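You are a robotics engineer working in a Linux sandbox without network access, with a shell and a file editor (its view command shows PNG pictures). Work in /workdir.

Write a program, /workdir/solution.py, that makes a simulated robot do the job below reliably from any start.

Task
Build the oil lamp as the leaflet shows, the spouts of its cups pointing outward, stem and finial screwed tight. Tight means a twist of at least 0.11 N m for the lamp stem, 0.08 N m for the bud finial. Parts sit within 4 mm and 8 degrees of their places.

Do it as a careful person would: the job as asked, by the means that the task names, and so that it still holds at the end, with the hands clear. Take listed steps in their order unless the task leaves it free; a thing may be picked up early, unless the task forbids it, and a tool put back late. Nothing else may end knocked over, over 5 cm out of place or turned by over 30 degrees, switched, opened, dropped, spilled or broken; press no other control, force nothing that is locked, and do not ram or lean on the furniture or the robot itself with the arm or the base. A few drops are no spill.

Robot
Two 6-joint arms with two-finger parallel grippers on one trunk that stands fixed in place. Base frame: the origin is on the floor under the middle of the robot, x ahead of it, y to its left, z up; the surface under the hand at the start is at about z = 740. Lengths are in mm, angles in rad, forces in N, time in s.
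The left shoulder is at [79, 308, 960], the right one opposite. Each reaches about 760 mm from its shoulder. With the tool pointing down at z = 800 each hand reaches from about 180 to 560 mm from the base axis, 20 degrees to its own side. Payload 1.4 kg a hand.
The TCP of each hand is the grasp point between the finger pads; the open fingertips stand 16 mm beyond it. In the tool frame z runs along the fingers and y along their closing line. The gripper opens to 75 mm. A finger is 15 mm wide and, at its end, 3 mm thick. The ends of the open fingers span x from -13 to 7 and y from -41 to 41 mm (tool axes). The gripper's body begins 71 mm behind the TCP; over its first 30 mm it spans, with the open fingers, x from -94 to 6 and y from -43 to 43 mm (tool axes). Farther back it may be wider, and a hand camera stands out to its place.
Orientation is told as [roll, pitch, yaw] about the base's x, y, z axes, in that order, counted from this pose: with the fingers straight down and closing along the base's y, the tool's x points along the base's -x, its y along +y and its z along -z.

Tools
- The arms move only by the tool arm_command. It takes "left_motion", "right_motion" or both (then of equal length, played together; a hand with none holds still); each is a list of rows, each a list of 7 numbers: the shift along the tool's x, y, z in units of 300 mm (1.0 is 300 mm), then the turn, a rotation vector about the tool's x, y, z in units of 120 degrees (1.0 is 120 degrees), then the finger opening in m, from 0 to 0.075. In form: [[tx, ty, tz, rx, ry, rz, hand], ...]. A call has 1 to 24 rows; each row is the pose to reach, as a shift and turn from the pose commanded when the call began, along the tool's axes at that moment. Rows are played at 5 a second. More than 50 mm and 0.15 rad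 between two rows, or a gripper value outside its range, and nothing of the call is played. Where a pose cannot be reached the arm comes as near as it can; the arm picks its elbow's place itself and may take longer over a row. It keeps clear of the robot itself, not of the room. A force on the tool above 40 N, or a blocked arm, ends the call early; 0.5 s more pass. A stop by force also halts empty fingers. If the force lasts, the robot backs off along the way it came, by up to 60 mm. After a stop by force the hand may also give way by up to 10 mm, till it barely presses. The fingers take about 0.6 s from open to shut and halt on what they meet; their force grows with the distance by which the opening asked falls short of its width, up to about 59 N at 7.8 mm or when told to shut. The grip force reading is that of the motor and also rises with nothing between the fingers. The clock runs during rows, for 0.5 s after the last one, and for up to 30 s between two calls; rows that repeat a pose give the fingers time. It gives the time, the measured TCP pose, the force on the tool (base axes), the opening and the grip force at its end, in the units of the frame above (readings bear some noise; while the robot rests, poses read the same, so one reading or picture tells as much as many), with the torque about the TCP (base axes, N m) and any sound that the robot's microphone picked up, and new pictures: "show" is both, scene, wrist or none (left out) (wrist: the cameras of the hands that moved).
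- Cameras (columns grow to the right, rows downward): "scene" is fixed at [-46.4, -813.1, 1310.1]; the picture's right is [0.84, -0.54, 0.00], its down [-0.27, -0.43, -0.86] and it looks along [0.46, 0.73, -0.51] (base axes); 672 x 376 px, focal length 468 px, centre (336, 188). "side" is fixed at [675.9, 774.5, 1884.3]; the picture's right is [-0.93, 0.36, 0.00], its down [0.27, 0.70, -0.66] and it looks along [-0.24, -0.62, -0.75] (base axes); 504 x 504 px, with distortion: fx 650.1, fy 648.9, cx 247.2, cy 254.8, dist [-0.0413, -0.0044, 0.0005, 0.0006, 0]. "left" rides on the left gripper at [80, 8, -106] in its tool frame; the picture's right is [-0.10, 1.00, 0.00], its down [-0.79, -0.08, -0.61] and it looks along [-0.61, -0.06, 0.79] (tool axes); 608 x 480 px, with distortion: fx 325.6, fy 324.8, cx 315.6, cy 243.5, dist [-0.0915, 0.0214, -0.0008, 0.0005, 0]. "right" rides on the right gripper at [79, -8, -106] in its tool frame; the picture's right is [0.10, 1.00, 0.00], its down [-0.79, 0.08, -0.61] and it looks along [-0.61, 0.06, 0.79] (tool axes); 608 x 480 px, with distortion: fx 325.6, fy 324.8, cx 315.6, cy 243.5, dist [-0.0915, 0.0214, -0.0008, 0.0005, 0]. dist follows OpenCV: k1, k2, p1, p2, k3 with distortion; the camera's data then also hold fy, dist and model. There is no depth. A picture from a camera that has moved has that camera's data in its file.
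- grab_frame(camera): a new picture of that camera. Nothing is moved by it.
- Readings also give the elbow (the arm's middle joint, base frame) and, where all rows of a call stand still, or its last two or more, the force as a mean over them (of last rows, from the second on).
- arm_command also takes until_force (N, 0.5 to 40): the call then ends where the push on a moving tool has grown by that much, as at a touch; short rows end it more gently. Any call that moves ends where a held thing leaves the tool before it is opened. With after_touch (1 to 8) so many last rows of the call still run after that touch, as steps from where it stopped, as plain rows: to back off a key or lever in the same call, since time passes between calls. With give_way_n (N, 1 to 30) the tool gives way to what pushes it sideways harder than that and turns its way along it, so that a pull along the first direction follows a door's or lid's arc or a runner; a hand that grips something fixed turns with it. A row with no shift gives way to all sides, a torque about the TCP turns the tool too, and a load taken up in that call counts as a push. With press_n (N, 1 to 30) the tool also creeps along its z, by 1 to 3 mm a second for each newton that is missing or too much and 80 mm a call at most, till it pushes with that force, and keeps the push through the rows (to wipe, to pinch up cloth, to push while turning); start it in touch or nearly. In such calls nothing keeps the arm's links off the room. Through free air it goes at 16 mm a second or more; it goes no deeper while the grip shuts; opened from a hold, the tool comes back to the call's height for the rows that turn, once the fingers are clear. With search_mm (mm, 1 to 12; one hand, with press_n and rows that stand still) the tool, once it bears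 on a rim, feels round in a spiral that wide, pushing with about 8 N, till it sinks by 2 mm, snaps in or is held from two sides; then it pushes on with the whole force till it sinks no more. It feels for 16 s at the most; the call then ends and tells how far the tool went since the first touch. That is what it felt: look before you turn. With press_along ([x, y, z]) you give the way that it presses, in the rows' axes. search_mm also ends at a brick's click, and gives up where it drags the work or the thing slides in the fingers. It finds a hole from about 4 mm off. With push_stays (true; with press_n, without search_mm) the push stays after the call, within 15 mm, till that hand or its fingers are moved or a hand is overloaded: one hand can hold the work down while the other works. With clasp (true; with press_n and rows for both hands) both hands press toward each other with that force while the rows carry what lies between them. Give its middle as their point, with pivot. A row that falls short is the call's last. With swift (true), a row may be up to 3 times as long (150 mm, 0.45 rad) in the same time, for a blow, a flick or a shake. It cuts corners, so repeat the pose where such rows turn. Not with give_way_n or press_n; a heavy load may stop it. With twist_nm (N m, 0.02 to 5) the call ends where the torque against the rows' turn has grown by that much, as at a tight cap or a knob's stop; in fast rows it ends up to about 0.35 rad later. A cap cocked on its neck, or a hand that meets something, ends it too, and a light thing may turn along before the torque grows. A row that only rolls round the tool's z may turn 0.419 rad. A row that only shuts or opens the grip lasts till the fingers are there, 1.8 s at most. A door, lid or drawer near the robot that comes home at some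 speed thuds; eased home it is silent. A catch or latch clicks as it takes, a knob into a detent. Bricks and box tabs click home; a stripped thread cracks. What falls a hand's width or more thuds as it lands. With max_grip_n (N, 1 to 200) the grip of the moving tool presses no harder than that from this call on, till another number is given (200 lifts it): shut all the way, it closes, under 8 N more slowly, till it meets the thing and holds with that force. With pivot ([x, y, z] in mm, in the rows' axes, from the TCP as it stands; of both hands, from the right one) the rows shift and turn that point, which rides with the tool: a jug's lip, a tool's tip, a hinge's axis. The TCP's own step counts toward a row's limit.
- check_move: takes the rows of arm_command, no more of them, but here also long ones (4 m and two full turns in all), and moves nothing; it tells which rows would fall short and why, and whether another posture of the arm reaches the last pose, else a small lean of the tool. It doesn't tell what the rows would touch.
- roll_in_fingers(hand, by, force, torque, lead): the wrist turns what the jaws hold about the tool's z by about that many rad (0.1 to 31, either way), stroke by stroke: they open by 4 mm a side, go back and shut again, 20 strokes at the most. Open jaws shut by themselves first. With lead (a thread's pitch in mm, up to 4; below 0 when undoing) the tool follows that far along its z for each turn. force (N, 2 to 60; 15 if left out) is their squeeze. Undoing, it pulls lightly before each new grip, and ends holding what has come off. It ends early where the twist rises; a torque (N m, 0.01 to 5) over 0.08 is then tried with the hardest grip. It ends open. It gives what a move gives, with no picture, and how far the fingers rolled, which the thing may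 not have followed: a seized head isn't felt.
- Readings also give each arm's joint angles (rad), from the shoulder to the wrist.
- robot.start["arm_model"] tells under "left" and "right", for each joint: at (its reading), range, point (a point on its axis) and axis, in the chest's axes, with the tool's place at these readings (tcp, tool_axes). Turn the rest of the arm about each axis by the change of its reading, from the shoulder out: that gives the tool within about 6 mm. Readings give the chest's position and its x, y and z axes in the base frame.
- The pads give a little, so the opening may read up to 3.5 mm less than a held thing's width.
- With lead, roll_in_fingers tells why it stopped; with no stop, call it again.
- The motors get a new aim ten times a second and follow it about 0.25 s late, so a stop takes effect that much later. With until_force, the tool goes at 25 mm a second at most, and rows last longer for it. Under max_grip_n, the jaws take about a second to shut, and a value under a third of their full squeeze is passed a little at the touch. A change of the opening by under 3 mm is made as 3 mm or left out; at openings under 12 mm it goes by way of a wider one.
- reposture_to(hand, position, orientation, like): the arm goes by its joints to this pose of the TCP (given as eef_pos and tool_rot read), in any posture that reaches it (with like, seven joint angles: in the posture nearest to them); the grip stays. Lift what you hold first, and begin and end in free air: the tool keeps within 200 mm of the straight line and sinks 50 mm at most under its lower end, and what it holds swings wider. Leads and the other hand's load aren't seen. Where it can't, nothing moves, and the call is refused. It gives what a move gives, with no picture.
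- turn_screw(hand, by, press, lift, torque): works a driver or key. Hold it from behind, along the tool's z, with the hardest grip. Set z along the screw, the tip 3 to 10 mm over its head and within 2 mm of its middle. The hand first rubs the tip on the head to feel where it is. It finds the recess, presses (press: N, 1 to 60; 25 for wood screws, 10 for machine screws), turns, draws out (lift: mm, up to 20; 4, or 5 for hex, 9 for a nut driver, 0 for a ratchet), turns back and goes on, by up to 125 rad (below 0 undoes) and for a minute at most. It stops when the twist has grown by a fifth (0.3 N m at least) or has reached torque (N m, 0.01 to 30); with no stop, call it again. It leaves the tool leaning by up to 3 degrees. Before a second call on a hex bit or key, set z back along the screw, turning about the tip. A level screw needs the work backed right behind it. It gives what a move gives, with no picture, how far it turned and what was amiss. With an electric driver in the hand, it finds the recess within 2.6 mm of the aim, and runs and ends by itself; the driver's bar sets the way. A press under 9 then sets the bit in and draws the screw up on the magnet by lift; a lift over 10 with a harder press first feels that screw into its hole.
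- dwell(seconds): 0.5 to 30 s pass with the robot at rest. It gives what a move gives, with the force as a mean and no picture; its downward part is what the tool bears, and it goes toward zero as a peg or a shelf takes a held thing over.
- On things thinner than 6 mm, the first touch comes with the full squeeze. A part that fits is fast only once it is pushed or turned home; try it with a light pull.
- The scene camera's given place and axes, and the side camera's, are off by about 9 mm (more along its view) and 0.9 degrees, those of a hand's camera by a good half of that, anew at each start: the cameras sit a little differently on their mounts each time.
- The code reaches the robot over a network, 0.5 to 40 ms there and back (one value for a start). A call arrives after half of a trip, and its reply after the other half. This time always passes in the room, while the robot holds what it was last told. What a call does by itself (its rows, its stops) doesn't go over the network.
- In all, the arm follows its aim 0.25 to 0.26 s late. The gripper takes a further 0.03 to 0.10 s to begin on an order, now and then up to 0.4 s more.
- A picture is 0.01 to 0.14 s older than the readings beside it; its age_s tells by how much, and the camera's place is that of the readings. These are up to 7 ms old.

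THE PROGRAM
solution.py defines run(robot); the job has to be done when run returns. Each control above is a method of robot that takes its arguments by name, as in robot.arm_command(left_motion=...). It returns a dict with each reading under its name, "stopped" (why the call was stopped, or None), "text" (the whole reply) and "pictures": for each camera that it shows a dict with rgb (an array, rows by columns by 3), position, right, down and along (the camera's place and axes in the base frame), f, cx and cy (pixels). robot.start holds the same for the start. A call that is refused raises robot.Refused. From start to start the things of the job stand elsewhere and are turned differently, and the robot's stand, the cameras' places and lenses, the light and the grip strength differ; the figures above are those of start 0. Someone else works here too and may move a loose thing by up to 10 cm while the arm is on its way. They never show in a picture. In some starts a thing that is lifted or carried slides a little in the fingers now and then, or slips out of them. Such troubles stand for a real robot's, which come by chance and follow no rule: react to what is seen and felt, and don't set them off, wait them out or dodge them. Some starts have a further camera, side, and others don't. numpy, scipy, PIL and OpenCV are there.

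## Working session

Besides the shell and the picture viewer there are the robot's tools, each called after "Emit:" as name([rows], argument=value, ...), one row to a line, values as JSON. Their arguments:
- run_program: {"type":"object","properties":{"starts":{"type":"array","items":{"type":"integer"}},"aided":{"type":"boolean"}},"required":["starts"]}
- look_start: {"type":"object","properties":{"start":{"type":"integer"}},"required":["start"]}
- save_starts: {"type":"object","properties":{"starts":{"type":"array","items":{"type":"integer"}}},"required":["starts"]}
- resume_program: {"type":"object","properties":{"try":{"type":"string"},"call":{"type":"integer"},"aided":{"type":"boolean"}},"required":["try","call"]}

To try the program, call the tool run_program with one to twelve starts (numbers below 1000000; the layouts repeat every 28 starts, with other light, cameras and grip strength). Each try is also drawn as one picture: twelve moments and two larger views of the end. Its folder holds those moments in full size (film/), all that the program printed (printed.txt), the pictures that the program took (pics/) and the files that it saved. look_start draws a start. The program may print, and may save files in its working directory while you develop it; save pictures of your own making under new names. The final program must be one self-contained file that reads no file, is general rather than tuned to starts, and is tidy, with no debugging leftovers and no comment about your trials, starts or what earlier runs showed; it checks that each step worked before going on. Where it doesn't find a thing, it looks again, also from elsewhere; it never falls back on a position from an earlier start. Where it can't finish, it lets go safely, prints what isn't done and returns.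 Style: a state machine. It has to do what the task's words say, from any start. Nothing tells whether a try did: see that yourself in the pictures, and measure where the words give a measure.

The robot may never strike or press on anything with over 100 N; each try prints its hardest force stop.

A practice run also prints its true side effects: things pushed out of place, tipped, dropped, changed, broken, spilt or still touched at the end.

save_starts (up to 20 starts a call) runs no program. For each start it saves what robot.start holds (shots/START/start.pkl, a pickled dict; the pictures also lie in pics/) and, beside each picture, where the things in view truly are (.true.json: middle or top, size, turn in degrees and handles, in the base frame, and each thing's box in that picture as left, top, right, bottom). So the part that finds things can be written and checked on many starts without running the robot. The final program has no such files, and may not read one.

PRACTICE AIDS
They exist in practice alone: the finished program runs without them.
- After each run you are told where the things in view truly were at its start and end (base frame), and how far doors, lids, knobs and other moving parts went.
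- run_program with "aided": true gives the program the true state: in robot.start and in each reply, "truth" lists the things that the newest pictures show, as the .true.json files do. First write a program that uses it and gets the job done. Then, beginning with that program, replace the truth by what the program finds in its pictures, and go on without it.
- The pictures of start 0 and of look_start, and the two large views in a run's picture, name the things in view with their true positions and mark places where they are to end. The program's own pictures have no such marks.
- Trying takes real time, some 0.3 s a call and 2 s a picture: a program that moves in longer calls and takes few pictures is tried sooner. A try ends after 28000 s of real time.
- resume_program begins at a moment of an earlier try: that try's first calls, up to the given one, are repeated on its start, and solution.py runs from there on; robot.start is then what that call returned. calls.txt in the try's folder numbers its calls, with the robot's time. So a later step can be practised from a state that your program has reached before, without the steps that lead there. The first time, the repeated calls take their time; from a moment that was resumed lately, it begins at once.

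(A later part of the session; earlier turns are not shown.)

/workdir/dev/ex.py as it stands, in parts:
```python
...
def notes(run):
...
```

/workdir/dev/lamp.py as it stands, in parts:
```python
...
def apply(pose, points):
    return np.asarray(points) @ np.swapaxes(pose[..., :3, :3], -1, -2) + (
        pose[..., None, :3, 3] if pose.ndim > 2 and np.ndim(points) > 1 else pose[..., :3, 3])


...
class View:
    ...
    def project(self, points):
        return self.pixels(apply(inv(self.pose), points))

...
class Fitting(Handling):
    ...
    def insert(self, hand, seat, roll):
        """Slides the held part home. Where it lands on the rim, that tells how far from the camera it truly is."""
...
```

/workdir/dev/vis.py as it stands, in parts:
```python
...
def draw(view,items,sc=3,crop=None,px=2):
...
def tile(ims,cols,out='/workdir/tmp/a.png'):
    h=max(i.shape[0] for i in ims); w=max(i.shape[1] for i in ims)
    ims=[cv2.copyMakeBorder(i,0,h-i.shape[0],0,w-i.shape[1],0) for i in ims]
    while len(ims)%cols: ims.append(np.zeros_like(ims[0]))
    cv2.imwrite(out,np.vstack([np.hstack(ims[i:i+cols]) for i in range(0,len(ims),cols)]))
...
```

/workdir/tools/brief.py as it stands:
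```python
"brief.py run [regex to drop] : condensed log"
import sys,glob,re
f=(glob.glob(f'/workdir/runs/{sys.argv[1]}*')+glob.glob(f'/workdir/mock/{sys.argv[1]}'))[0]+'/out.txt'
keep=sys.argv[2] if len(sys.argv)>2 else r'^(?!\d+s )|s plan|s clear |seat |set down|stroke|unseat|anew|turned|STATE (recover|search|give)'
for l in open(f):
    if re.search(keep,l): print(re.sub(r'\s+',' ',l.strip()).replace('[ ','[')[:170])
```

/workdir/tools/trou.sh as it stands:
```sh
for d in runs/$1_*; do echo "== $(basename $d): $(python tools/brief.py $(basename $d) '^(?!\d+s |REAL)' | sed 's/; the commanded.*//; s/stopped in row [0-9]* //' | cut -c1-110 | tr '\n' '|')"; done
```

Emit:
run_program(starts=[340,349,353,361])

```text
start 340: the program ran to its end; ended at 955 s after 535 calls; force stops 0; side effects: none; picture: runs/060_start340/film.png
truly, at the start (base frame, mm): lamp arm middle [504.0, 284.0, 780.0], turned 0.0 degrees; oil cup middle [317.0, -340.0, 762.0], turned 87.0 degrees; lamp arm middle [504.0, 242.0, 780.0], turned 0.0 degrees; oil cup middle [527.0, -443.0, 753.0], turned -17.0 degrees; lamp arm middle [504.0, 200.0, 780.0], turned 0.0 degrees; oil cup middle [330.0, -441.0, 753.0], turned -22.0 degrees; lamp arm middle [504.0, 158.0, 780.0], turned 0.0 degrees; oil cup middle [616.0, -226.0, 762.0], turned 173.0 degrees; lamp arm middle [504.0, 116.0, 780.0], turned 0.0 degrees; oil cup middle [452.0, -222.0, 762.0], turned -77.0 degrees; locking collar middle [614.0, -20.0, 757.0], turned -4.0 degrees; top dish middle [462.0, -312.0, 761.0], turned 170.0 degrees; lamp stem middle [385.0, 24.0, 761.0], turned 52.0 degrees; bud finial middle [595.0, 90.0, 760.0], turned -66.0 degrees; red pill case middle [380.0, 575.0, 749.0],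 turned 90.0 degrees; brass paperweight middle [470.0, 575.0, 748.0], turned 100.0 degrees
truly, at the end (base frame, mm): lamp arm middle [504.0, 284.0, 780.0], turned 0.0 degrees; oil cup middle [317.0, -340.0, 762.0], turned 87.0 degrees; lamp arm middle [504.0, 242.0, 780.0], turned 0.0 degrees; oil cup middle [527.0, -443.0, 753.0], turned -17.0 degrees; lamp arm middle [504.0, 200.0, 780.0], turned 0.0 degrees; oil cup middle [330.0, -441.0, 753.0], turned -22.0 degrees; lamp arm middle [504.0, 158.0, 780.0], turned 0.0 degrees; oil cup middle [616.0, -226.0, 762.0], turned 173.0 degrees; lamp arm middle [504.0, 116.0, 780.0], turned 0.0 degrees; oil cup middle [452.0, -222.0, 762.0], turned -77.0 degrees; locking collar middle [364.0, -1.0, 844.0], turned -7.0 degrees; top dish middle [365.0, -1.0, 921.0], turned 150.0 degrees; lamp stem middle [364.0, -1.0, 897.0], turned 1.0 degrees; bud finial middle [509.0, -79.0, 760.0], turned -163.0 degrees; red pill case middle [380.0, 575.0, 749.0], turned 90.0 degrees; brown mailer right front ear middle [346.0, 725.0, 741.0], turned to -0.0 degrees (shut 90.0, open 0.0)
truly, parts that move: brown mailer right front ear turns from 90 (shut) to 0 (open) degrees: -0 at the start, -0 to -0 on the way, -0 at the end

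start 349: the program ran to its end; ended at 981 s after 584 calls; force stops 0; side effects: none; picture: runs/060_start349/film.png
truly, at the start (base frame, mm): lamp arm middle [454.0, 284.0, 780.0], turned 0.0 degrees; oil cup middle [560.0, -28.0, 762.0], turned -106.0 degrees; lamp arm middle [454.0, 242.0, 780.0], turned 0.0 degrees; oil cup middle [296.0, -119.0, 762.0], turned -154.0 degrees; lamp arm middle [454.0, 200.0, 780.0], turned 0.0 degrees; oil cup middle [284.0, -290.0, 762.0], turned 109.0 degrees; lamp arm middle [454.0, 158.0, 780.0], turned 0.0 degrees; oil cup middle [555.0, -104.0, 762.0], turned -70.0 degrees; lamp arm middle [454.0, 116.0, 780.0], turned 0.0 degrees; oil cup middle [599.0, -260.0, 753.0], turned 110.0 degrees; locking collar middle [337.0, 212.0, 757.0], turned -53.0 degrees; top dish middle [512.0, -407.0, 761.0], turned 39.0 degrees; lamp stem middle [408.0, -157.0, 760.0], turned -44.0 degrees; bud finial middle [564.0, -177.0, 760.0], turned 66.0 degrees; red pill case middle [330.0, 575.0, 749.0], turned 90.0 degrees; brass paperweight middle [420.0, 575.0, 748.0], turned 100.0 degrees
truly, at the end (base frame, mm): lamp arm middle [454.0, 284.0, 780.0], turned 0.0 degrees; oil cup middle [560.0, -28.0, 762.0], turned -106.0 degrees; lamp arm middle [454.0, 242.0, 780.0], turned 0.0 degrees; oil cup middle [296.0, -118.0, 762.0], turned -154.0 degrees; lamp arm middle [454.0, 200.0, 780.0], turned 0.0 degrees; oil cup middle [284.0, -290.0, 762.0], turned 109.0 degrees; lamp arm middle [454.0, 158.0, 780.0], turned 0.0 degrees; oil cup middle [555.0, -104.0, 762.0], turned -70.0 degrees; lamp arm middle [454.0, 116.0, 780.0], turned 0.0 degrees; oil cup middle [599.0, -260.0, 753.0], turned 110.0 degrees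; locking collar middle [324.0, -4.0, 844.0], turned 169.0 degrees; top dish middle [325.0, -5.0, 921.0], turned 177.0 degrees; lamp stem middle [324.0, -5.0, 897.0], turned -160.0 degrees; bud finial middle [311.0, -32.0, 929.0], turned 172.0 degrees
truly, parts that move: brown mailer right front ear turns from 90 (shut) to 0 (open) degrees: -0 at the start, -0 to -0 on the way, -0 at the end; brown mailer right inner wall turns from 90 (shut) to 0 (open) degrees: 0 at the start, 0 to 0 on the way, 0 at the end; brown mailer right outer wall turns from 90 (shut) to 0 (open) degrees: -0 at the start, -0 to -0 on the way, -0 at the end

start 353: the program ran to its end; ended at 1074 s after 611 calls; force stops 0; side effects: none; picture: runs/060_start353/film.png
truly, at the start (base frame, mm): lamp arm middle [504.0, 284.0, 780.0], turned 0.0 degrees; oil cup middle [334.0, -83.0, 762.0], turned -29.0 degrees; lamp arm middle [504.0, 242.0, 780.0], turned 0.0 degrees; oil cup middle [352.0, -291.0, 762.0], turned -155.0 degrees; lamp arm middle [504.0, 200.0, 780.0], turned 0.0 degrees; oil cup middle [559.0, -306.0, 762.0], turned 106.0 degrees; lamp arm middle [504.0, 158.0, 780.0], turned 0.0 degrees; oil cup middle [434.0, -161.0, 762.0], turned 14.0 degrees; lamp arm middle [504.0, 116.0, 780.0], turned 0.0 degrees; oil cup middle [496.0, -442.0, 753.0], turned 92.0 degrees; locking collar middle [608.0, 72.0, 757.0], turned -118.0 degrees; top dish middle [592.0, -195.0, 761.0], turned 86.0 degrees; lamp stem middle [516.0, -189.0, 760.0], turned 39.0 degrees; bud finial middle [433.0, -431.0, 753.0], turned -110.0 degrees; red pill case middle [380.0, 575.0, 749.0], turned 90.0 degrees; brass paperweight middle [470.0, 575.0, 748.0], turned 100.0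 degrees
truly, at the end (base frame, mm): lamp arm middle [504.0, 284.0, 780.0], turned 0.0 degrees; oil cup middle [370.0, -209.0, 762.0], turned -31.0 degrees; lamp arm middle [504.0, 242.0, 780.0], turned 0.0 degrees; oil cup middle [352.0, -291.0, 762.0], turned -155.0 degrees; lamp arm middle [504.0, 200.0, 780.0], turned 0.0 degrees; oil cup middle [559.0, -306.0, 762.0], turned 106.0 degrees; lamp arm middle [504.0, 158.0, 780.0], turned 0.0 degrees; oil cup middle [434.0, -161.0, 762.0], turned 14.0 degrees; lamp arm middle [504.0, 116.0, 780.0], turned 0.0 degrees; oil cup middle [496.0, -442.0, 753.0], turned 92.0 degrees; locking collar middle [375.0, -8.0, 844.0], turned -178.0 degrees; top dish middle [375.0, -7.0, 921.0], turned 88.0 degrees; lamp stem middle [375.0, -7.0, 897.0], turned 173.0 degrees; bud finial middle [403.0, 7.0, 929.0], turned 123.0 degrees; red pill case middle [380.0, 575.0, 749.0], turned 90.0 degrees; brown mailer right front ear middle [346.0, 725.0, 741.0], turned to -0.0 degrees (shut 90.0, open 0.0)
truly, parts that move: brown mailer right front ear turns from 90 (shut) to 0 (open) degrees: -0 at the start, -0 to -0 on the way, -0 at the end; brown mailer right inner wall turns from 90 (shut) to 0 (open) degrees: 0 at the start, 0 to 0 on the way, 0 at the end

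start 361: the program ran to its end; ended at 1043 s after 623 calls; force stops 0; side effects: none; picture: runs/060_start361/film.png
truly, at the start (base frame, mm): lamp arm middle [454.0, 234.0, 780.0], turned 0.0 degrees; oil cup middle [364.0, -376.0, 762.0], turned -49.0 degrees; lamp arm middle [454.0, 192.0, 780.0], turned 0.0 degrees; oil cup middle [469.0, -271.0, 762.0], turned -140.0 degrees; lamp arm middle [454.0, 150.0, 780.0], turned 0.0 degrees; oil cup middle [416.0, -461.0, 762.0], turned -1.0 degrees; lamp arm middle [454.0, 108.0, 780.0], turned 0.0 degrees; oil cup middle [267.0, -104.0, 762.0], turned -122.0 degrees; lamp arm middle [454.0, 66.0, 780.0], turned 0.0 degrees; oil cup middle [277.0, -486.0, 753.0], turned -91.0 degrees; locking collar middle [294.0, 92.0, 757.0], turned -147.0 degrees; top dish middle [519.0, -485.0, 757.0], turned 54.0 degrees; lamp stem middle [335.0, -255.0, 760.0], turned 126.0 degrees; bud finial middle [249.0, -197.0, 758.0], turned -173.0 degrees; red pill case middle [330.0, 525.0, 749.0], turned 90.0 degrees; brass paperweight middle [420.0, 525.0, 748.0], turned 100.0 degrees
truly, at the end (base frame, mm): lamp arm middle [454.0, 234.0, 780.0], turned 0.0 degrees; oil cup middle [365.0, -376.0, 762.0], turned -49.0 degrees; lamp arm middle [454.0, 192.0, 780.0], turned 0.0 degrees; oil cup middle [469.0, -271.0, 762.0], turned -140.0 degrees; lamp arm middle [454.0, 150.0, 780.0], turned 0.0 degrees; oil cup middle [416.0, -461.0, 762.0], turned -1.0 degrees; lamp arm middle [454.0, 108.0, 780.0], turned 0.0 degrees; oil cup middle [516.0, -196.0, 762.0], turned -89.0 degrees; lamp arm middle [454.0, 66.0, 780.0], turned 0.0 degrees; oil cup middle [277.0, -486.0, 753.0], turned -91.0 degrees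; locking collar middle [322.0, -48.0, 844.0], turned 153.0 degrees; top dish middle [321.0, -48.0, 921.0], turned -148.0 degrees; lamp stem middle [322.0, -48.0, 897.0], turned 50.0 degrees; bud finial middle [319.0, -15.0, 929.0], turned -32.0 degrees; red pill case middle [330.0, 525.0, 749.0], turned 90.0 degrees; brown mailer right front ear middle [296.0, 675.0, 741.0], turned to -0.0 degrees (shut 90.0, open 0.0)
truly, parts that move: brown mailer right front ear turns from 90 (shut) to 0 (open) degrees: -0 at the start, -0 to -0 on the way, -0 at the end
```

```bash
cd /workdir; sh tools/trou.sh 060; cat tmp/dishsol.py; for s in 340 349 353 361; do echo == $s; ls runs/060_start$s | head -20; done
```

```text
== 060_start340: mount: test drop|not found: finial|not found: finial|pick: the fingers missed the finial|pick: the finial is not where it was|Not done: 5 x arm not fitted; 5 x cup not fitted; 1 x finial not fitted|
== 060_start349: mount: test drop|not found: finial|not found: finial|not found: finial|not found: finial|Not done: 5 x arm not fitted; 5 x cup not fitted; 1 x finial not fitted|
== 060_start353: mount: test drop|not found: finial|not found: finial|not found: finial|not found: finial|Not done: 5 x arm not fitted; 5 x cup not fitted; 1 x finial not fitted|
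== 060_start361: pick: (right hand): the held thing left the tool|the collar has fallen|mount: test drop|not found: finial|not found: finial|not found: finial|not found: finial|Not done: 5 x arm not fitted; 5 x cup not fitted; 1 x finial not fitted|
import sys,traceback; sys.path.insert(0,'/workdir/dev')
from ex import *
class T(Builder):
    dropped=0
    def next_kind(s): return next((k for k in (COLLARS,STEMS,DISHES,FINIALS) if s.bench.free_seats(k)),None)
    def mount(s):
        h=s.holder
        if h.part.kind is FINIALS and s.dropped<2:
            s.dropped+=1; a=np.random.default_rng().uniform(0,6.28)
            h.line(shift(13*toward(np.array(a))-22*Z)@h.tool,5); h.part=None; h.grip(60); s.lost_at=h.tool[:3,3]; s.attempts=0
            raise Interrupted('test drop')
        return super().mount()
def run(robot):
    sys.stdout=open('out.txt','w',buffering=1); t0=time.time(); b=None
    try: b=T(robot); b.run()
    except Exception: print(traceback.format_exc())
    print('REAL',time.time()-t0)
== 340
calls.txt
film
film.png
moves.pkl
notes.pkl
out.txt
pics
printed.txt
solution.py
== 349
calls.txt
film
film.png
moves.pkl
notes.pkl
out.txt
pics
printed.txt
solution.py
== 353
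calls.txt
film
film.png
moves.pkl
notes.pkl
out.txt
pics
printed.txt
solution.py
== 361
calls.txt
film
film.png
moves.pkl
notes.pkl
out.txt
pics
printed.txt
solution.py
```

```bash
cd /workdir; cat src/80_states*; grep -n "IN_DISH" -B3 -A6 src/27_kinds*
```

```text
# ---------------------------------------------------------------------------------------------
# The job
# ---------------------------------------------------------------------------------------------

HARD = 3.0
PATIENCE = 24


class Builder(Fitting):
    """The state machine. Each state is a method that does its step, checks it, and gives the next state."""

    def __init__(self, robot):
        super().__init__(robot)
        self.troubles = (Interrupted, robot.Refused, ValueError, IndexError, cv2.error)
        self.grasp = self.fitting = self.angle = self.seat = self.roll = self.lost_at = None
        self.direct = self.cleared = False
        self.best_progress = self.attempts = self.refits = self.turns = 0

    def run(self):
        state = self.survey
        while state:
            note("STATE", None, [], state.__name__)  #DEV
            try:
                state = state()
            except self.troubles as trouble:
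                print(f"{state.__name__}: {trouble}")
                if not isinstance(trouble, Interrupted): print(__import__("traceback").format_exc())  #DEV
                self.attempts += 2
                state = self.recover
            if state and self.attempts > PATIENCE:
                state = self.give_up

    @property
    def holder(self):
        return next((hand for hand in self.hands if hand.part), None)

    def slack_screw(self):
        return next((part for part in self.bench.fitted if part.kind.thread and not part.tight), None)

    def next_kind(self):
        return next((kind for kind in LEAFLET_ORDER if self.bench.free_seats(kind)), None)

    def all_picks(self, parts, bench):
        return np.array([self.pick_efforts(part, bench.obstacles(part)) for part in parts])

    def needs_new_grip(self, hand):
        """Whether the held part has slid far or has failed to go in, while there may be room to lay it down."""
        slid = self.attempts < 4 and norm((inv(PADS) @ hand.held @ self.grasp.pose @ PADS)[:3, 3]) > 16
        return (slid or self.refits > 2) and self.cramped < 2

    def lamp_turns(self):
        """The angles by which the lamp may be turned, the least first, each with its cost."""
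        steps = range(-18, 0) if self.bench.fitted_of(STEMS) else [*range(-10, 0), *range(1, 11)]
        return [(step * 18 * DEG, 0.8 + 0.1 * abs(step) + 0.4 * self.turns) for step in sorted(steps, key=abs)]

    def way_to_uncover(self, parts, cost):
        """Whether turning the lamp, or drawing it away, would free one of these parts; sets the angle and the site."""
        bench = self.bench
        away = min(((bench.lamp.middle - part.middle) * [1, 1, 0] for part in parts), key=norm)
        if norm(away) > 170 or self.attempts < 2:
            return False
        then, self.angle = min((self.all_picks(parts, bench.turned(angle)).min() + bother, angle)
                               for angle, bother in self.lamp_turns()[:8])
        note("uncover", None, [], cost, then, self.angle / DEG, away)  #DEV
        if then > 2 * HARD:
            sites = bench.lamp.pose[:3, 3] + 25 * toward(heading(away) + np.array([0, 45, -45, 80, -80]) * DEG)
            bench.site = sites[bench.on_board(sites, 55).argmax()]
        return then < cost or not np.isfinite(cost)

    def choose_site(self):
        """Chooses where to build: where the lamp stands, unless a place nearby is much easier to reach."""
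        bench = self.bench
        here = standing(place_of(bench.lamp.pose))[:3, 3]
        spots = apply(bench.board, np.mgrid[-90:91:10, -300:61:10, :1].reshape(3, -1).T)
        spots = np.r_[[here], spots[norm(spots - (bench.board @ RACK_SEATS[0])[:3, 3]) > 150]]
        near, far = np.sort([norm((spots - hand.shoulder)[:, :2]) for hand in self.hands], 0)
        racker = min(self.hands, key=lambda hand: norm((bench.board @ RACK[1])[:3, 3] - hand.shoulder))
        costs = (np.maximum(norm((spots - racker.shoulder)[:, :2]) - 390, 0) / 100) ** 2
        costs += (np.maximum(near - 400, 0) / 100) ** 2
        costs += (np.clip(far - 430, 0, 150) / 150) ** 2 + (np.maximum(330 - spots[:, 0], 0) / 30) ** 2
        costs += norm(spots - here) / 350 + 1.0 * (norm(spots - here) > 0)
        costs += sum(0.4 * (norm((spots - part.middle)[:, :2]) < 135) for part in bench.loose if part.kind is not ARMS)
        bench.site = spots[costs.argmin() if not bench.fitted else 0]
        note("site", None, [], here, bench.site, costs[0], costs.min())  #DEV

    # States

    def survey(self):
        """Finds the base, calibrates both arms on it, and maps the bench."""
        first = self.find_lamp()
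        self.places = self.places or [place_of(self.bench.lamp.pose)]
        for hand in sorted(self.hands, key=lambda hand: hand is not first):
            self.calibrate_hand(hand, 7)
        if not any(hand.calibrated for hand in self.hands):
            raise Interrupted("the base shows too badly to calibrate an arm on it")
        self.map_furniture()
        self.explore()
        self.map_furniture()
        self.choose_site()
        return self.choose

    def search(self):
        """Looks for the parts whose places are not known."""
        self.explore(self.lost_at)
        self.lost_at = None
        if self.missing(FINIALS) > 0 and self.bench.fitted_of(DISHES):
            self.look_in_dish()
        lacking = [kind.name for kind in LEAFLET_ORDER if self.missing(kind) > 0]
        if lacking:
            print("not found:", ", ".join(lacking))
            self.attempts += 6
        return self.choose

    def choose(self):
        """Decides what the leaflet asks for next, and how to go about it."""
        progress = len(self.bench.fitted) + sum(part.tight for part in self.bench.fitted)
        self.attempts += 1
        if progress > self.best_progress:
            self.best_progress, self.attempts, self.turns = progress, 0, 0
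            self.vain_looks, self.rest_spots, self.cramped = [], [], 0
        kind = self.next_kind()
        if self.slack_screw():
            return self.tighten
        if not kind:
            return self.inspect
        if not self.loose_of(kind) or self.lost_at is not None:
            return self.search
        return self.plan if self.cleared else self.clear

    def clear(self):
        """Picks out a part that might roll off the board, or could hardly be taken from under the lamp's arms later."""
        bench = self.bench
        urgency = {part: (not bench.may_roll_off(part), norm(part.middle - bench.site)) for part in bench.loose}
        for part in sorted(bench.loose, key=urgency.get):
            if bench.may_roll_off(part) or part.kind is not ARMS and norm(part.middle - bench.site) < 240:
                now, later = (self.pick_efforts(part, bench.obstacles(part, later=later)) for later in (False, True))
                if bench.may_roll_off(part) and self.attempts < 6 or later.min() > now.min() + 1:
                    self.fitting = self.fitting_efforts(part.kind, bench).min(-1).clip(max=20)
                    onward = self.roadmap(part, self.fitting)[2]
                    grasps = [self.best_grasp([part], (now + onward[..., None])[None]),
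                              *self.skew_grasps(part, self.fitting)]
                    self.grasp, self.direct = min(grasps, key=lambda grasp: grasp.cost), False
                    note("clear", None, [], part.kind.name, part.middle, now.min(), later.min(), self.grasp.cost)  #DEV
                    if np.isfinite(self.grasp.cost):
                        self.attempts -= 1
                        return self.pick
        self.cleared, self.angle = True, 0
        return self.turn if norm(bench.site - bench.lamp.pose[:3, 3]) > 30 else self.choose

    def plan(self):
        """Picks a part and a grasp, and weighs turning the lamp or laying the part elsewhere first."""
        kind, bench = self.next_kind(), self.bench
        parts = self.loose_of(kind)
        picks, fitting = self.all_picks(parts, bench), self.fitting_efforts(kind, bench)
        if picks.min() > HARD and self.way_to_uncover(parts, picks.min()):
            return self.turn
        self.grasp, self.direct, self.angle = self.best_grasp(parts, picks + fitting), True, 0
        cost, best_fitting = self.grasp.cost, fitting
        for angle, bother in self.lamp_turns() if kind.count > 1 and np.isfinite(picks.min()) else []:
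            if cost > bother + kind.hold_costs.min() + 0.3:
                fitted = self.fitting_efforts(kind, bench.turned(angle)) + bother
                best_fitting = np.minimum(best_fitting, fitted)
                if (picks + fitted).min() < cost:
                    cost, self.angle = (picks + fitted).min(), angle
        self.fitting = best_fitting.min(-1)
        if cost > DETOUR + self.fitting.min() + 0.5:
            onward = self.roadmap(parts[picks.min((1, 2, 3)).argmin()], self.fitting)[2]
            detour = self.best_grasp(parts, picks + onward[..., None])
            if detour.cost < cost:
                cost, self.grasp, self.direct, self.angle = detour.cost, detour, False, 0
        for part in parts if cost > HARD else []:
            for skew in self.skew_grasps(part, self.fitting):
                if skew.cost < cost:
                    cost, self.grasp, self.direct, self.angle = skew.cost, skew, False, 0
        note("plan", None, [], kind.name, self.grasp.part.middle, self.grasp.hand.name, self.direct, self.angle / DEG, cost, picks.min(), fitting.min(), self.grasp.skew)  #DEV
        if not np.isfinite(cost):
            self.lost_at = parts[0].middle
            bench.loose.remove(parts[0])
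            raise Interrupted(f"no hand can take the {kind.name} as it lies")
        return self.turn if self.angle else self.pick

    def turn(self):
        self.turns += bool(self.angle)
        self.move_lamp(self.angle)
        return self.choose

    def pick(self):
        """Looks at the part from close by, and takes it if it lies as planned."""
        grasp = self.grasp
        self.lost_at, planned = grasp.part.middle, self.tool_for(grasp)
        self.vain_looks.append((self.tool_for(grasp, 30) @ grasp.hand.mount())[:3, 3])
        part = self.examine(self.approach(grasp), grasp.part)
        if part.kind.round or part.kind is CUPS and not self.direct and self.attempts > 4:
            grasp = grasp._replace(pose=spin(heading((inv(part.pose) @ grasp.part.pose)[:3, 0])) @ grasp.pose)
        tools = np.array([planned, part.pose @ grasp.pose])
        self.lost_at, change = None, step_of(inv(tools[0]) @ tools[1])
        grounded = np.array([self.bench.grounding(grasp.part), self.bench.grounding(part)]) @ tools
        before, now = effort(grasp.hand, grounded, grasp.opening, self.bench.obstacles(part))
        moved = norm(change[:3]) > 16 or norm(change[3:]) > 12 * DEG
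        if part.kind is not grasp.part.kind or moved or now > before + 2.5 and self.attempts < 6:
            note("replan", None, [], change, before, now)  #DEV
            self.vain_looks.pop()
            self.attempts += 0.5
            return self.choose
        self.grasp = grasp._replace(part=part)
        self.close_on(self.grasp)
        self.lift(self.grasp)
        self.vain_looks.pop()
        self.refits = 0
        return self.carry if self.direct else self.lay_down

    def lay_down(self):
        self.set_down(self.holder, self.fitting)
        return self.choose

    def carry(self):
        """Brings the held part to a seat, unless it needs a new grip first."""
        hand = self.holder
        cost, self.seat, self.roll = self.best_seat(hand)
        note("seat", None, [], hand.part.kind.name, hand.name, self.seat, cost, self.roll / DEG, lean_of(self.over(hand, self.seat, 0, self.roll) @ DOWN) / DEG, "slide", norm((inv(PADS) @ hand.held @ self.grasp.pose @ PADS)[:3, 3]))  #DEV
        self.refits += 1
        if not np.isfinite(cost) or self.needs_new_grip(hand):
            return self.lay_down
        self.present(hand, self.seat, self.roll)
        return self.lay_down if self.needs_new_grip(hand) else self.mount

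    def mount(self):
        """Puts the held part in its seat."""
        hand = self.holder
        part = hand.part
        self.insert(hand, self.seat, self.roll)
        self.seated(part, self.seat)
        self.leave(hand, part)
        return self.choose

    def tighten(self):
        self.screw(self.slack_screw())
        return self.choose

    def inspect(self):
        """Looks the finished lamp over, and takes the hands away."""
        self.check_lamp(min(self.hands, key=lambda hand: hand in self.away))
        for hand in self.hands:
            self.park(hand)
        print("The lamp is built.")

    def recover(self):
        """Gets the working hand clear, and looks again at the lamp."""
        hand = self.holder or min(self.hands, key=lambda hand: hand in self.away)
        self.withdraw(hand)
        if self.bench.site is None:
            return self.survey
        self.check_lamp(hand)
        if hand.part:
            return self.carry if self.direct else self.lay_down
        return self.choose

    def give_up(self):
        """Puts down what is held, takes the hands away and tells what is not done."""
        for hand in sorted(self.hands, key=lambda hand: not hand.part):
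            for step in (self.withdraw, self.lay_aside, self.lay_below, self.park):
                with contextlib.suppress(*self.troubles):
                    step(hand)
        undone = [f"{len(self.bench.free_seats(kind))} x {kind.name} not fitted"
                  for kind in LEAFLET_ORDER if self.bench.free_seats(kind)]
        undone += [f"{part.kind.name} not tight" for part in [self.slack_screw()] if part]
        print("Not done:", "; ".join(undone) or "the last look at the lamp")
        self.attempts = 0

    # Recovery

    def withdraw(self, hand):
        """Backs a hand off from whatever it was doing, and notices if it has lost its part."""
        if hand.part and hand.grip(0) < 0.5 * hand.width:
            print(f"the {hand.part.kind.name} has fallen")
            self.lost_at, hand.part = hand.tool[:3, 3], None
        with contextlib.suppress(Interrupted):
            if hand.part:
                hand.sync()
                hand.line(shift(0, 0, hand.part.kind.depth + 10) @ hand.tool, 6, touching=True)
            elif self.bench.obstacles().clearance(hand.tool, hand_balls(hand)) < 15:
                self.let_go(hand)

    def lay_aside(self, hand):
        if hand.part:
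            self.set_down(hand, self.fitting)

    def lay_below(self, hand):
        """Lowers a part that has found no better place onto whatever is under it, and lets go."""
        if hand.part:
            way = shift(np.outer(np.arange(0, 400, 3), -Z)) @ hand.tool
            free = (self.bench.obstacles().clearance(way, hand_balls(hand)) > 0) & (hand.joints_for(way)[1] > 0)
            hand.line(way[free.argmin()], 5, touching=True)
            self.let_go(hand)

    def look_in_dish(self):
        """Looks whether the finial has fallen into the dish, where it does not stand out by its colour."""
        dish = self.bench.pose_of(self.bench.fitted_of(DISHES)[0])
        hand = min(self.hands, key=lambda hand: norm(dish[:3, 3] - hand.shoulder))
        tools = self.outlooks(hand, dish[:3, 3], (170, 200, 230), np.arange(-80, 81, 20), (-36, -24, -12, 0, 12), 970)
        steepness = unit((tools @ hand.mount())[:, :3, 3] - dish[:3, 3])[:, 2]
        view = self.look_from(hand, tools[np.argmax(steepness + 0.1 * RNG.normal(size=len(tools)))])
        self.see_lamp(view, 5)
        guesses = self.bench.pose_of(self.bench.fitted_of(DISHES)[0]) @ IN_DISH.reshape(-1, 4, 4)
        parts = [self.judge(view, FINIALS, guess, self.bench.lamp_shapes(), 3, 0.1) for guess in guesses]
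        part = max(parts, key=lambda each: each.merit)
        note("dish", view, [(FINIAL, part.pose)] + self.bench.lamp_shapes(), np.sort([p.merit for p in parts])[::-1][:8], step_of(inv(dish) @ part.pose))  #DEV
        if part.merit > SEEN:
            self.enlist(part)

    def check_lamp(self, hand):
        """Finds the lamp anew, and makes sure from two sides that the parts on it are in their seats."""
        bench, views = self.bench, []
        for yaws in ((-45, -25, 0), (45, 25)):
            target = apply(bench.lamp.pose, 90 * Z)
            tools = self.outlooks(hand, target, (220, 260, 300, 350), yaws, (0, 12, 24, 36), 930)
            if len(tools):
                distance = norm((tools @ hand.mount())[:, :3, 3] - bench.lamp.middle)
                views.append(self.look_from(hand, tools[np.argmin(hand.strain(tools) + distance / 200)]))
                try:
                    self.see_lamp(views[-1], 6, (0, -12, 12, -72, 72, -144, 144))
                except Interrupted:
                    self.find_lamp(hand)
                    self.choose_site()
                    self.cleared, views = False, []
        kind = self.next_kind()
        if views and kind and (kind.count > 1 or self.missing(kind) > 0):
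            self.find_seated(kind, views)
        last = bench.fitted[-1].kind if bench.fitted else None
        for part in [part for part in bench.fitted if part.kind in (last, CUPS) and not part.tight]:
            if views and not self.sits(part, views):
                self.lost_at = bench.pose_of(part)[:3, 3]
                self.unseat(views[-1], part)


def run(robot):
    Builder(robot).run()
102-              rests=tipped(0), falls=tipped(165))
103-FINIALS = Kind("finial", FINIAL, holds_above((0, 0, 17), 22, 13, STEEP) + holds_across((0, 0, 21), 22, ACROSS),
104-               shift(0, 0, 184), 8.6, 5.5, rests=tipped(0, 90), waist=21)
105:IN_DISH = (spin(ROLLS)[:, None] @ shift(21, 0, 16) @ turn(np.outer([1, -1], X) * np.pi / 2) @ shift(0, 0, -15))
106-LEANS = np.array([spin(k * 2 * np.pi / count) @ tipped(lean)[0]
107-                  for lean, count in ((0, 1), (22, 6), (45, 10), (68, 12)) for k in range(count)])
108-SLANTS = spin(ROLLS)[:, None] @ np.array([hold((0, 0, 0), p, 6.5) for p in (-43, -36, -25, 0, 25, 36, 43, 46, 48)])
109-LEAFLET_ORDER = (ARMS, COLLARS, STEMS, CUPS, DISHES, FINIALS)
110-
111-
```

```bash
cd /workdir; for s in 340 349 353 361; do echo == $s; grep -n "dish" runs/060_start$s/out.txt | tail -12 | cut -c1-260; done; cat tools/nv.py; grep -n "FINIAL\b" -A8 src/25_parts* | head -60; grep -n "^DISH" -A8 src/25_parts*
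```

```text
== 340
53:19s part#28 dish 0.65 [ 460.8  -315.38  759.89] 0.73 -179.51 3670.84
204:49s plan dish [ 460.8  -315.38  759.89] right True 0.00 0.37 0.00 0.35 0
206:49s examine#94 dish 0.59 [-0.07 -2.11 0.16][0.09 0.06 1.07]
207:49s refind#95 dish 0.58 208 [-0.12 -1.39 -0.01][ 0.26 -0.21 -0.07]
212:50s seat dish right 0 0.00 -180.00 13.89 slide 3.73
223:51s fitted#103 dish 0 0.56 187 [ 0.02 -0.07 0.03][ 0.03 -0.2 -0.28]
265:60s fitted#123 dish 0 0.47 165 [ 0.07 0.12 -0.97][ 0.44 3.31 -0.12]
308:68s dish#148 [0.27 0.26 0.25 0.25 0.25 0.24 0.24 0.22] [19.99 -9.76 16.91][-83.62  0.12 -1.46]
355:76s dish#180 [0.33 0.33 0.3  0.29 0.28 0.27 0.26 0.23] [ 22.48 -15.99 14.4 ][-87.02  1.27 -1.33]
401:81s dish#208 [0.4  0.37 0.33 0.32 0.31 0.29 0.28 0.27] [ 17.13 -12.2  16.66][-90.89  7.2  -7.62]
421:85s fitted#216 dish 0 0.50 171 [-0.52 -0.84 0.03][-0.23 0.82 0.06]
434:88s fitted#222 dish 0 0.47 170 [-0.7 -0.9  0.16][-0.05 0.46 -0. ]
== 349
256:56s examine#115 dish 0.55 [-0.58 1.67 -3.63][ 1.68 -0.97 -1.14]
257:56s retilt#116 dish 0.55 0.55 [ 511.94 -408.18  756.68] 1.42 46.51
258:58s anew#117 dish 0.55 [ 511.94 -408.16  756.71] 1.35
259:58s refind#118 dish 0.60 239 [ 0.96 -0.31 -0.53][-0.06 -0.09 -0.18]
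265:58s seat dish right 0 0.09 -45.00 10.35 slide 2.08
276:59s fitted#126 dish 0 0.49 211 [-0.01 -0.1  0.02][-0.09 -0.02 0.04]
301:63s fitted#138 dish 0 0.34 177 [-0.11 -0.06 0.02][-0.04 0.06 -0.05]
302:63s fitted#139 dish 0 0.35 170 [ 1.01 0.02 -0.58][0.37 0.83 0.26]
347:71s dish#165 [0.26 0.25 0.24 0.23 0.23 0.23 0.23 0.22] [-13.08 -29.58 17.95][-72.34 63.77 -63.73]
386:77s dish#191 [0.29 0.29 0.28 0.22 0.22 0.22 0.22 0.22] [ 8.58 -15.09 19.77][ 66.06 -80.85 -75.32]
431:82s dish#217 [0.29 0.24 0.23 0.23 0.23 0.22 0.22 0.22] [ 0.94 -34.14 12.47][ 54.63 -83.56 -87.69]
479:89s dish#243 [0.26 0.26 0.25 0.24 0.23 0.21 0.21 0.21] [ 1.49 -32.45 18.64][ 59.67 -88.43 -82.71]
== 353
245:55s examine#101 dish 0.54 [ 1.88 -2.22 -0.51][0.5 0.05 2.89]
246:56s retilt#102 dish 0.54 0.53 [ 591.84 -195.    759.73] 0.47 57.46
247:58s retilt#103 dish 0.54 0.53 [ 591.84 -194.99  759.72] 0.48 55.41
248:58s anew#104 dish 0.54 [ 591.85 -195.    759.72] 0.49
249:58s refind#105 dish 0.56 225 [-0.15 -0.06 0.09][ 0.03 -0.01 0.13]
254:58s seat dish right 0 0.00 -105.00 20.51 slide 2.72
273:59s fitted#113 dish 0 0.60 206 [ 0.18 0.1 -0.14][ 0.24 -0.19 -0.29]
312:68s fitted#130 dish 0 0.46 168 [ 0.18 -0.07 -0.27][ 0.01 0.25 -0.14]
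360:79s dish#164 [0.35 0.35 0.35 0.34 0.34 0.34 0.32 0.31] [ 6.38 26.88 20.14][83.9 37.49 37.6 ]
410:90s dish#199 [0.36 0.31 0.29 0.29 0.28 0.28 0.28 0.28] [20.49 10.86 18.17][-84.17 -41.46 40.18]
450:95s dish#225 [0.34 0.3  0.3  0.3  0.29 0.28 0.28 0.28] [19.31 4.28 19.58][-91.84 -26.94 24.81]
497:102s dish#257 [0.32 0.31 0.3  0.29 0.29 0.28 0.28 0.27] [18.94 23.14 18.17][-73.68 -63.28 62.58]
== 361
53:18s part#27 dish 0.63 [ 518.16 -488.72  757.21] 16.11 177.10 3990.61
277:69s plan dish [ 518.16 -488.72  757.21] right True 0.00 0.57 0.00 0.17 0
279:69s examine#124 dish 0.61 [-0.04 -0.88 1. ][-0.69 -0.4  0.13]
280:70s refind#125 dish 0.57 228 [ 0.45 -0.64 -0.58][-0.03 -0.19 -0. ]
285:70s seat dish right 0 0.49 75.00 14.48 slide 1.78
300:71s fitted#133 dish 0 0.71 205 [ 0.09 -0.03 -0.05][-0.24 -0.51 0.07]
321:74s fitted#142 dish 0 0.44 160 [-0.01 0.11 -0.07][ 0.13 -1.65 -0.07]
364:81s dish#168 [0.36 0.33 0.31 0.3  0.28 0.27 0.26 0.25] [-19.78 -4.76 17.99][ 11.26 123.4 121.68]
411:86s dish#196 [0.32 0.31 0.29 0.28 0.27 0.27 0.26 0.26] [-14.58 32.1  15.58][65.91 66.32 71.7 ]
459:91s dish#228 [0.36 0.35 0.33 0.32 0.29 0.29 0.28 0.27] [-12.2  23.1  14.59][64.97 58.07 67.23]
501:95s dish#254 [0.39 0.36 0.33 0.31 0.31 0.3  0.28 0.28] [-21.32  9.26 16.24][ 39.89 105.92 101.95]
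"nv.py run cols scale crop|auto|all idx... : draw noted views"
import sys,glob; sys.path.insert(0,'/workdir/dev')
from ex import *
import lamp
V=notes(sys.argv[1]); cols=int(sys.argv[2]); sc=float(sys.argv[3]); crop=sys.argv[4] if sys.argv[4] in('auto','all') else list(map(int,sys.argv[4].split(',')))
idx=[k for a in sys.argv[5:] for k in (range(*map(int,a.split(':'))) if ':' in a else [int(a)])] or range(len(V))
ims=[]
for i in idx:
    if i>=len(V): continue
    v=V[i](); ims.append(label(draw(v,[(getattr(lamp,n),M) for n,M in v.d['items'] if n],sc,crop,3),f"{i} {v.d['tag']}"))
tile(ims,cols)
56:FINIAL = Shape([lathe([(0, 0), (11, 0), (11, 10.9), (6.4, 13.2), (6.4, 14.6), (10.8, 22.3), (10.8, 25.2), (0.3, 43),
57-                       (0, 43)], 24)])
58-# The room that the finished lamp takes above its foot, however it is turned.
59-CROWN = Shape([lathe([(12, 54), (75, 54), (103, 80), (120, 111), (71, 111), (71, 92), (26, 92), (13, 103), (13, 160),
60-                      (42, 172), (9, 184), (0, 193)])])
61-
53:DISH = Shape([lathe([(3.1, 0), (24, 0), (42.1, 12.8), (27, 4), (9.7, 2.9), (8.9, 24), (3.1, 24), (3.1, 0)], 48)])
54-STEM = Shape([lathe([(0, 0), (12.9, 0), (12.9, 14.1), (8, 17.7), (11.8, 28), (11.8, 30.3), (6.9, 46.1), (6.8, 51.1),
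55-                     (10.9, 54), (10.9, 57.2), (2.6, 57.2), (2.6, 88.8), (1.8, 89.7), (0, 89.7)], 24)])
56-FINIAL = Shape([lathe([(0, 0), (11, 0), (11, 10.9), (6.4, 13.2), (6.4, 14.6), (10.8, 22.3), (10.8, 25.2), (0.3, 43),
57-                       (0, 43)], 24)])
58-# The room that the finished lamp takes above its foot, however it is turned.
59-CROWN = Shape([lathe([(12, 54), (75, 54), (103, 80), (120, 111), (71, 111), (71, 92), (26, 92), (13, 103), (13, 160),
60-                      (42, 172), (9, 184), (0, 193)])])
61-
```

```bash
cd /workdir; python tools/nv.py 060_start349 2 2 auto 165 191 217 243; cp tmp/a.png tmp/b.png; python tools/nv.py 060_start361 2 2 auto 168 196 228 254; tail -30 runs/060_start340/out.txt | cut -c1-200; grep -n "def judge" -A40 src/55_looking*; grep -n "^SEEN" src/*
```

```text
85s fitted#216 dish 0 0.50 171 [-0.52 -0.84 0.03][-0.23 0.82 0.06]
85s STATE choose
85s STATE plan
87s plan finial [391.13   2.21 922.21] left True 0.00 5.13 2.58 0.45 0
87s STATE pick
87s examine#217 finial 0.13 [-6.79 0.25 -7.68][-0.07 -3.66 -0.08]
87s retilt#218 finial 0.13 0.14 [382.41  -5.87 923.57] 91.04 73.06
pick: the finial is not where it was
87s STATE recover
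87s lamp#219 0.51 554 [ 0.91 -1.14 -0.17][ 0.04 -0.08 0.13]
87s     moving [ 0.63 -0.01 -0.38][-0.03 0.05 -0.22]
88s lamp#220 0.50 553 [ 0.09 0.85 -0.11][-0.13 0.12 0.27]
88s fitted#221 finial 0 0.08 79 [0.04 0.4 4.32][-0.4 -0.03 -0.02]
88s fitted#222 dish 0 0.47 170 [-0.7 -0.9  0.16][-0.05 0.46 -0. ]
88s STATE choose
88s STATE search
88s explored#223 left 764.38 1143.47 12 [0, 0, 0, 0, 0, 1]
88s retilt#224 arm 0.15 0.14 [334.71  37.46 756.36] 3.72 50.85
88s part#225 arm 0.15 [333.49  32.98 756.73] 4.68 -146.60 368.27
89s explored#226 left 235.69 1011.73 25 [0, 0, 0, 0, 0, 1]
89s     moving [ 0.3  0.82 -0.18][-0.06 0.09 0.31]
89s explored#227 left 415.78 994.36 38 [0, 0, 0, 0, 0, 1]
89s explored#228 left 215.82 903.16 40 [0, 0, 0, 0, 0, 1]
89s again [-4.51 10.13 -0.19][-1.35 -0.28 -0.3 ]
89s part#229 finial 0.61 [511.   -79.1  760.21] 90.33 107.38 745.32
89s explored#230 right 132.17 651.84 25 [0, 0, 0, 0, 0, 0]
89s STATE choose
89s STATE give_up
Not done: 5 x arm not fitted; 5 x cup not fitted; 1 x finial not fitted
REAL 623.0080606937408
257:    def judge(self, view, kind, guess, others, doubt=3.0, tilt=0.03):
258-        """Fits a part; its merit tells how well its edges and its metal show, and that it is not sunk in anything."""
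259-        modes = upright_freedom(guess, kind.shape.centre, [doubt, doubt, 3], [tilt, tilt, max(tilt, 0.12)])
260-        found = fit(view, kind.shape, guess, modes, others, 2)
261-        if kind is CUPS and found.score > SEEN - 0.1:
262-            turns = found.pose @ spin(ROLLS)
263-            found = fit(view, CUP, turns[turn_merits(view, CUP, turns, others).argmax()], modes / 3, others, 0)
264-        points = apply(found.pose, kind.shape.skin)
265-        shown = view.sample(~view.materials.hidden, points).mean()
266-        metal = view.sample(view.materials.metal, points).mean() / max(shown, 0.7)
267-        above = np.interp(points[:, 2].min(), [TABLE - 22, TABLE - 10], [0, 1])
268-        outside = kind is ARMS or self.bench.in_rack(points).mean() < 0.1
269-        return Part(kind, found.pose, found.score * min(metal / 0.7, 1) * above * outside * (found.count > 25))
270-
271-    def retilt(self, view, part, others):
272-        """Where a part matches badly, tries whether it leans some other way at the same place."""
273-        kind = part.kind
274-        if part.merit > PLAIN:
275-            return part
276-        leans = LEANS[lean_of(LEANS) < (70 if kind is CUPS else 30) * DEG] if len(kind.falls) else part.pose[None]
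277-        fits = [fit(view, kind.shape, guess, upright_freedom(guess, kind.shape.centre, 4, 0.15), others, 2)
278-                for guess in shift(part.middle - apply(leans, kind.shape.centre)) @ leans]
279-        fits.sort(key=lambda each: -each.score)
280-        other = max((self.judge(view, kind, each.pose, others, 2) for each in fits[:4]), key=lambda each: each.merit)
281-        note("retilt", view, [(kind.shape, other.pose)], kind.name, part.merit, other.merit, other.middle, lean_of(other.pose) / DEG, heading(other.pose[:3, 2]) / DEG)  #DEV
282-        return other if other.merit > part.merit + 0.05 else part
283-
284-    def recognise(self, view, blob, unknown, others, any_way):
285-        """The part that explains a blob best; any_way also tries turns in which it could not rest on its own."""
286-        materials, guesses = view.materials, []
287-        blob = binary_fill_holes(blob) & (blob | ~materials.felt)
288-        evidence = np.where(blob, 1, np.where(materials.felt, -1, -0.5) * ~unknown).astype(np.float32)
289-        spot = np.median(view.ground_of(blob, BOARD + 12, 1), 0)
290-        spot[2] = self.bench.floor(spot)
291-        for kind in LEAFLET_ORDER:
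292-            if self.bench.free_seats(kind):
293-                turns = (spin(ROLLS[::1 + (kind is CUPS)])[:, None] @ np.r_[kind.rests, kind.falls]).reshape(-1, 4, 4)
294-                if any_way and self.missing(kind) > 0:
295-                    turns = np.r_[turns, frame(Rotation.random(1200 if kind is ARMS else 250, 1).as_matrix())]
296-                elif not any_way:
297-                    turns = turns[lean_of(turns) < 130 * DEG]
src/55_looking.py:7:SEEN, PLAIN = 0.4, 0.55
```

View /workdir/tmp/b.png

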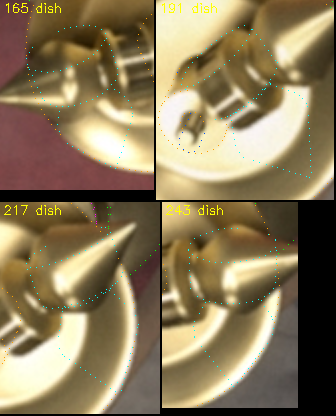

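```bash
cd /workdir; cat > tmp/dv.py <<'E'
import sys; sys.path.insert(0,'/workdir/dev')
from ex import *
import lamp
ims=[]
for run,idx in (('060_start349',(165,191,217)),('060_start353',(164,199,225)),('060_start361',(168,196,228))):
    V=notes(run)
    for i in idx:
        v=V[i](); D=[M for n,M in v.d['items'] if n=='DISH'][0]
        c=v.project(apply(D,15*Z)[None])[0] if hasattr(v,'project') else None
        x,y=int(c[0]),int(c[1]); x=min(max(x,110),498); y=min(max(y,110),370)
        ims.append(label(draw(v,[(lamp.FINIAL,v.d['items'][0][1])],1.8,[x-110,y-110,x+110,y+110],3),f"{run[-3:]} {i}"))
tile(ims,3)
E
python tmp/dv.py
```

```text
(no output)
```

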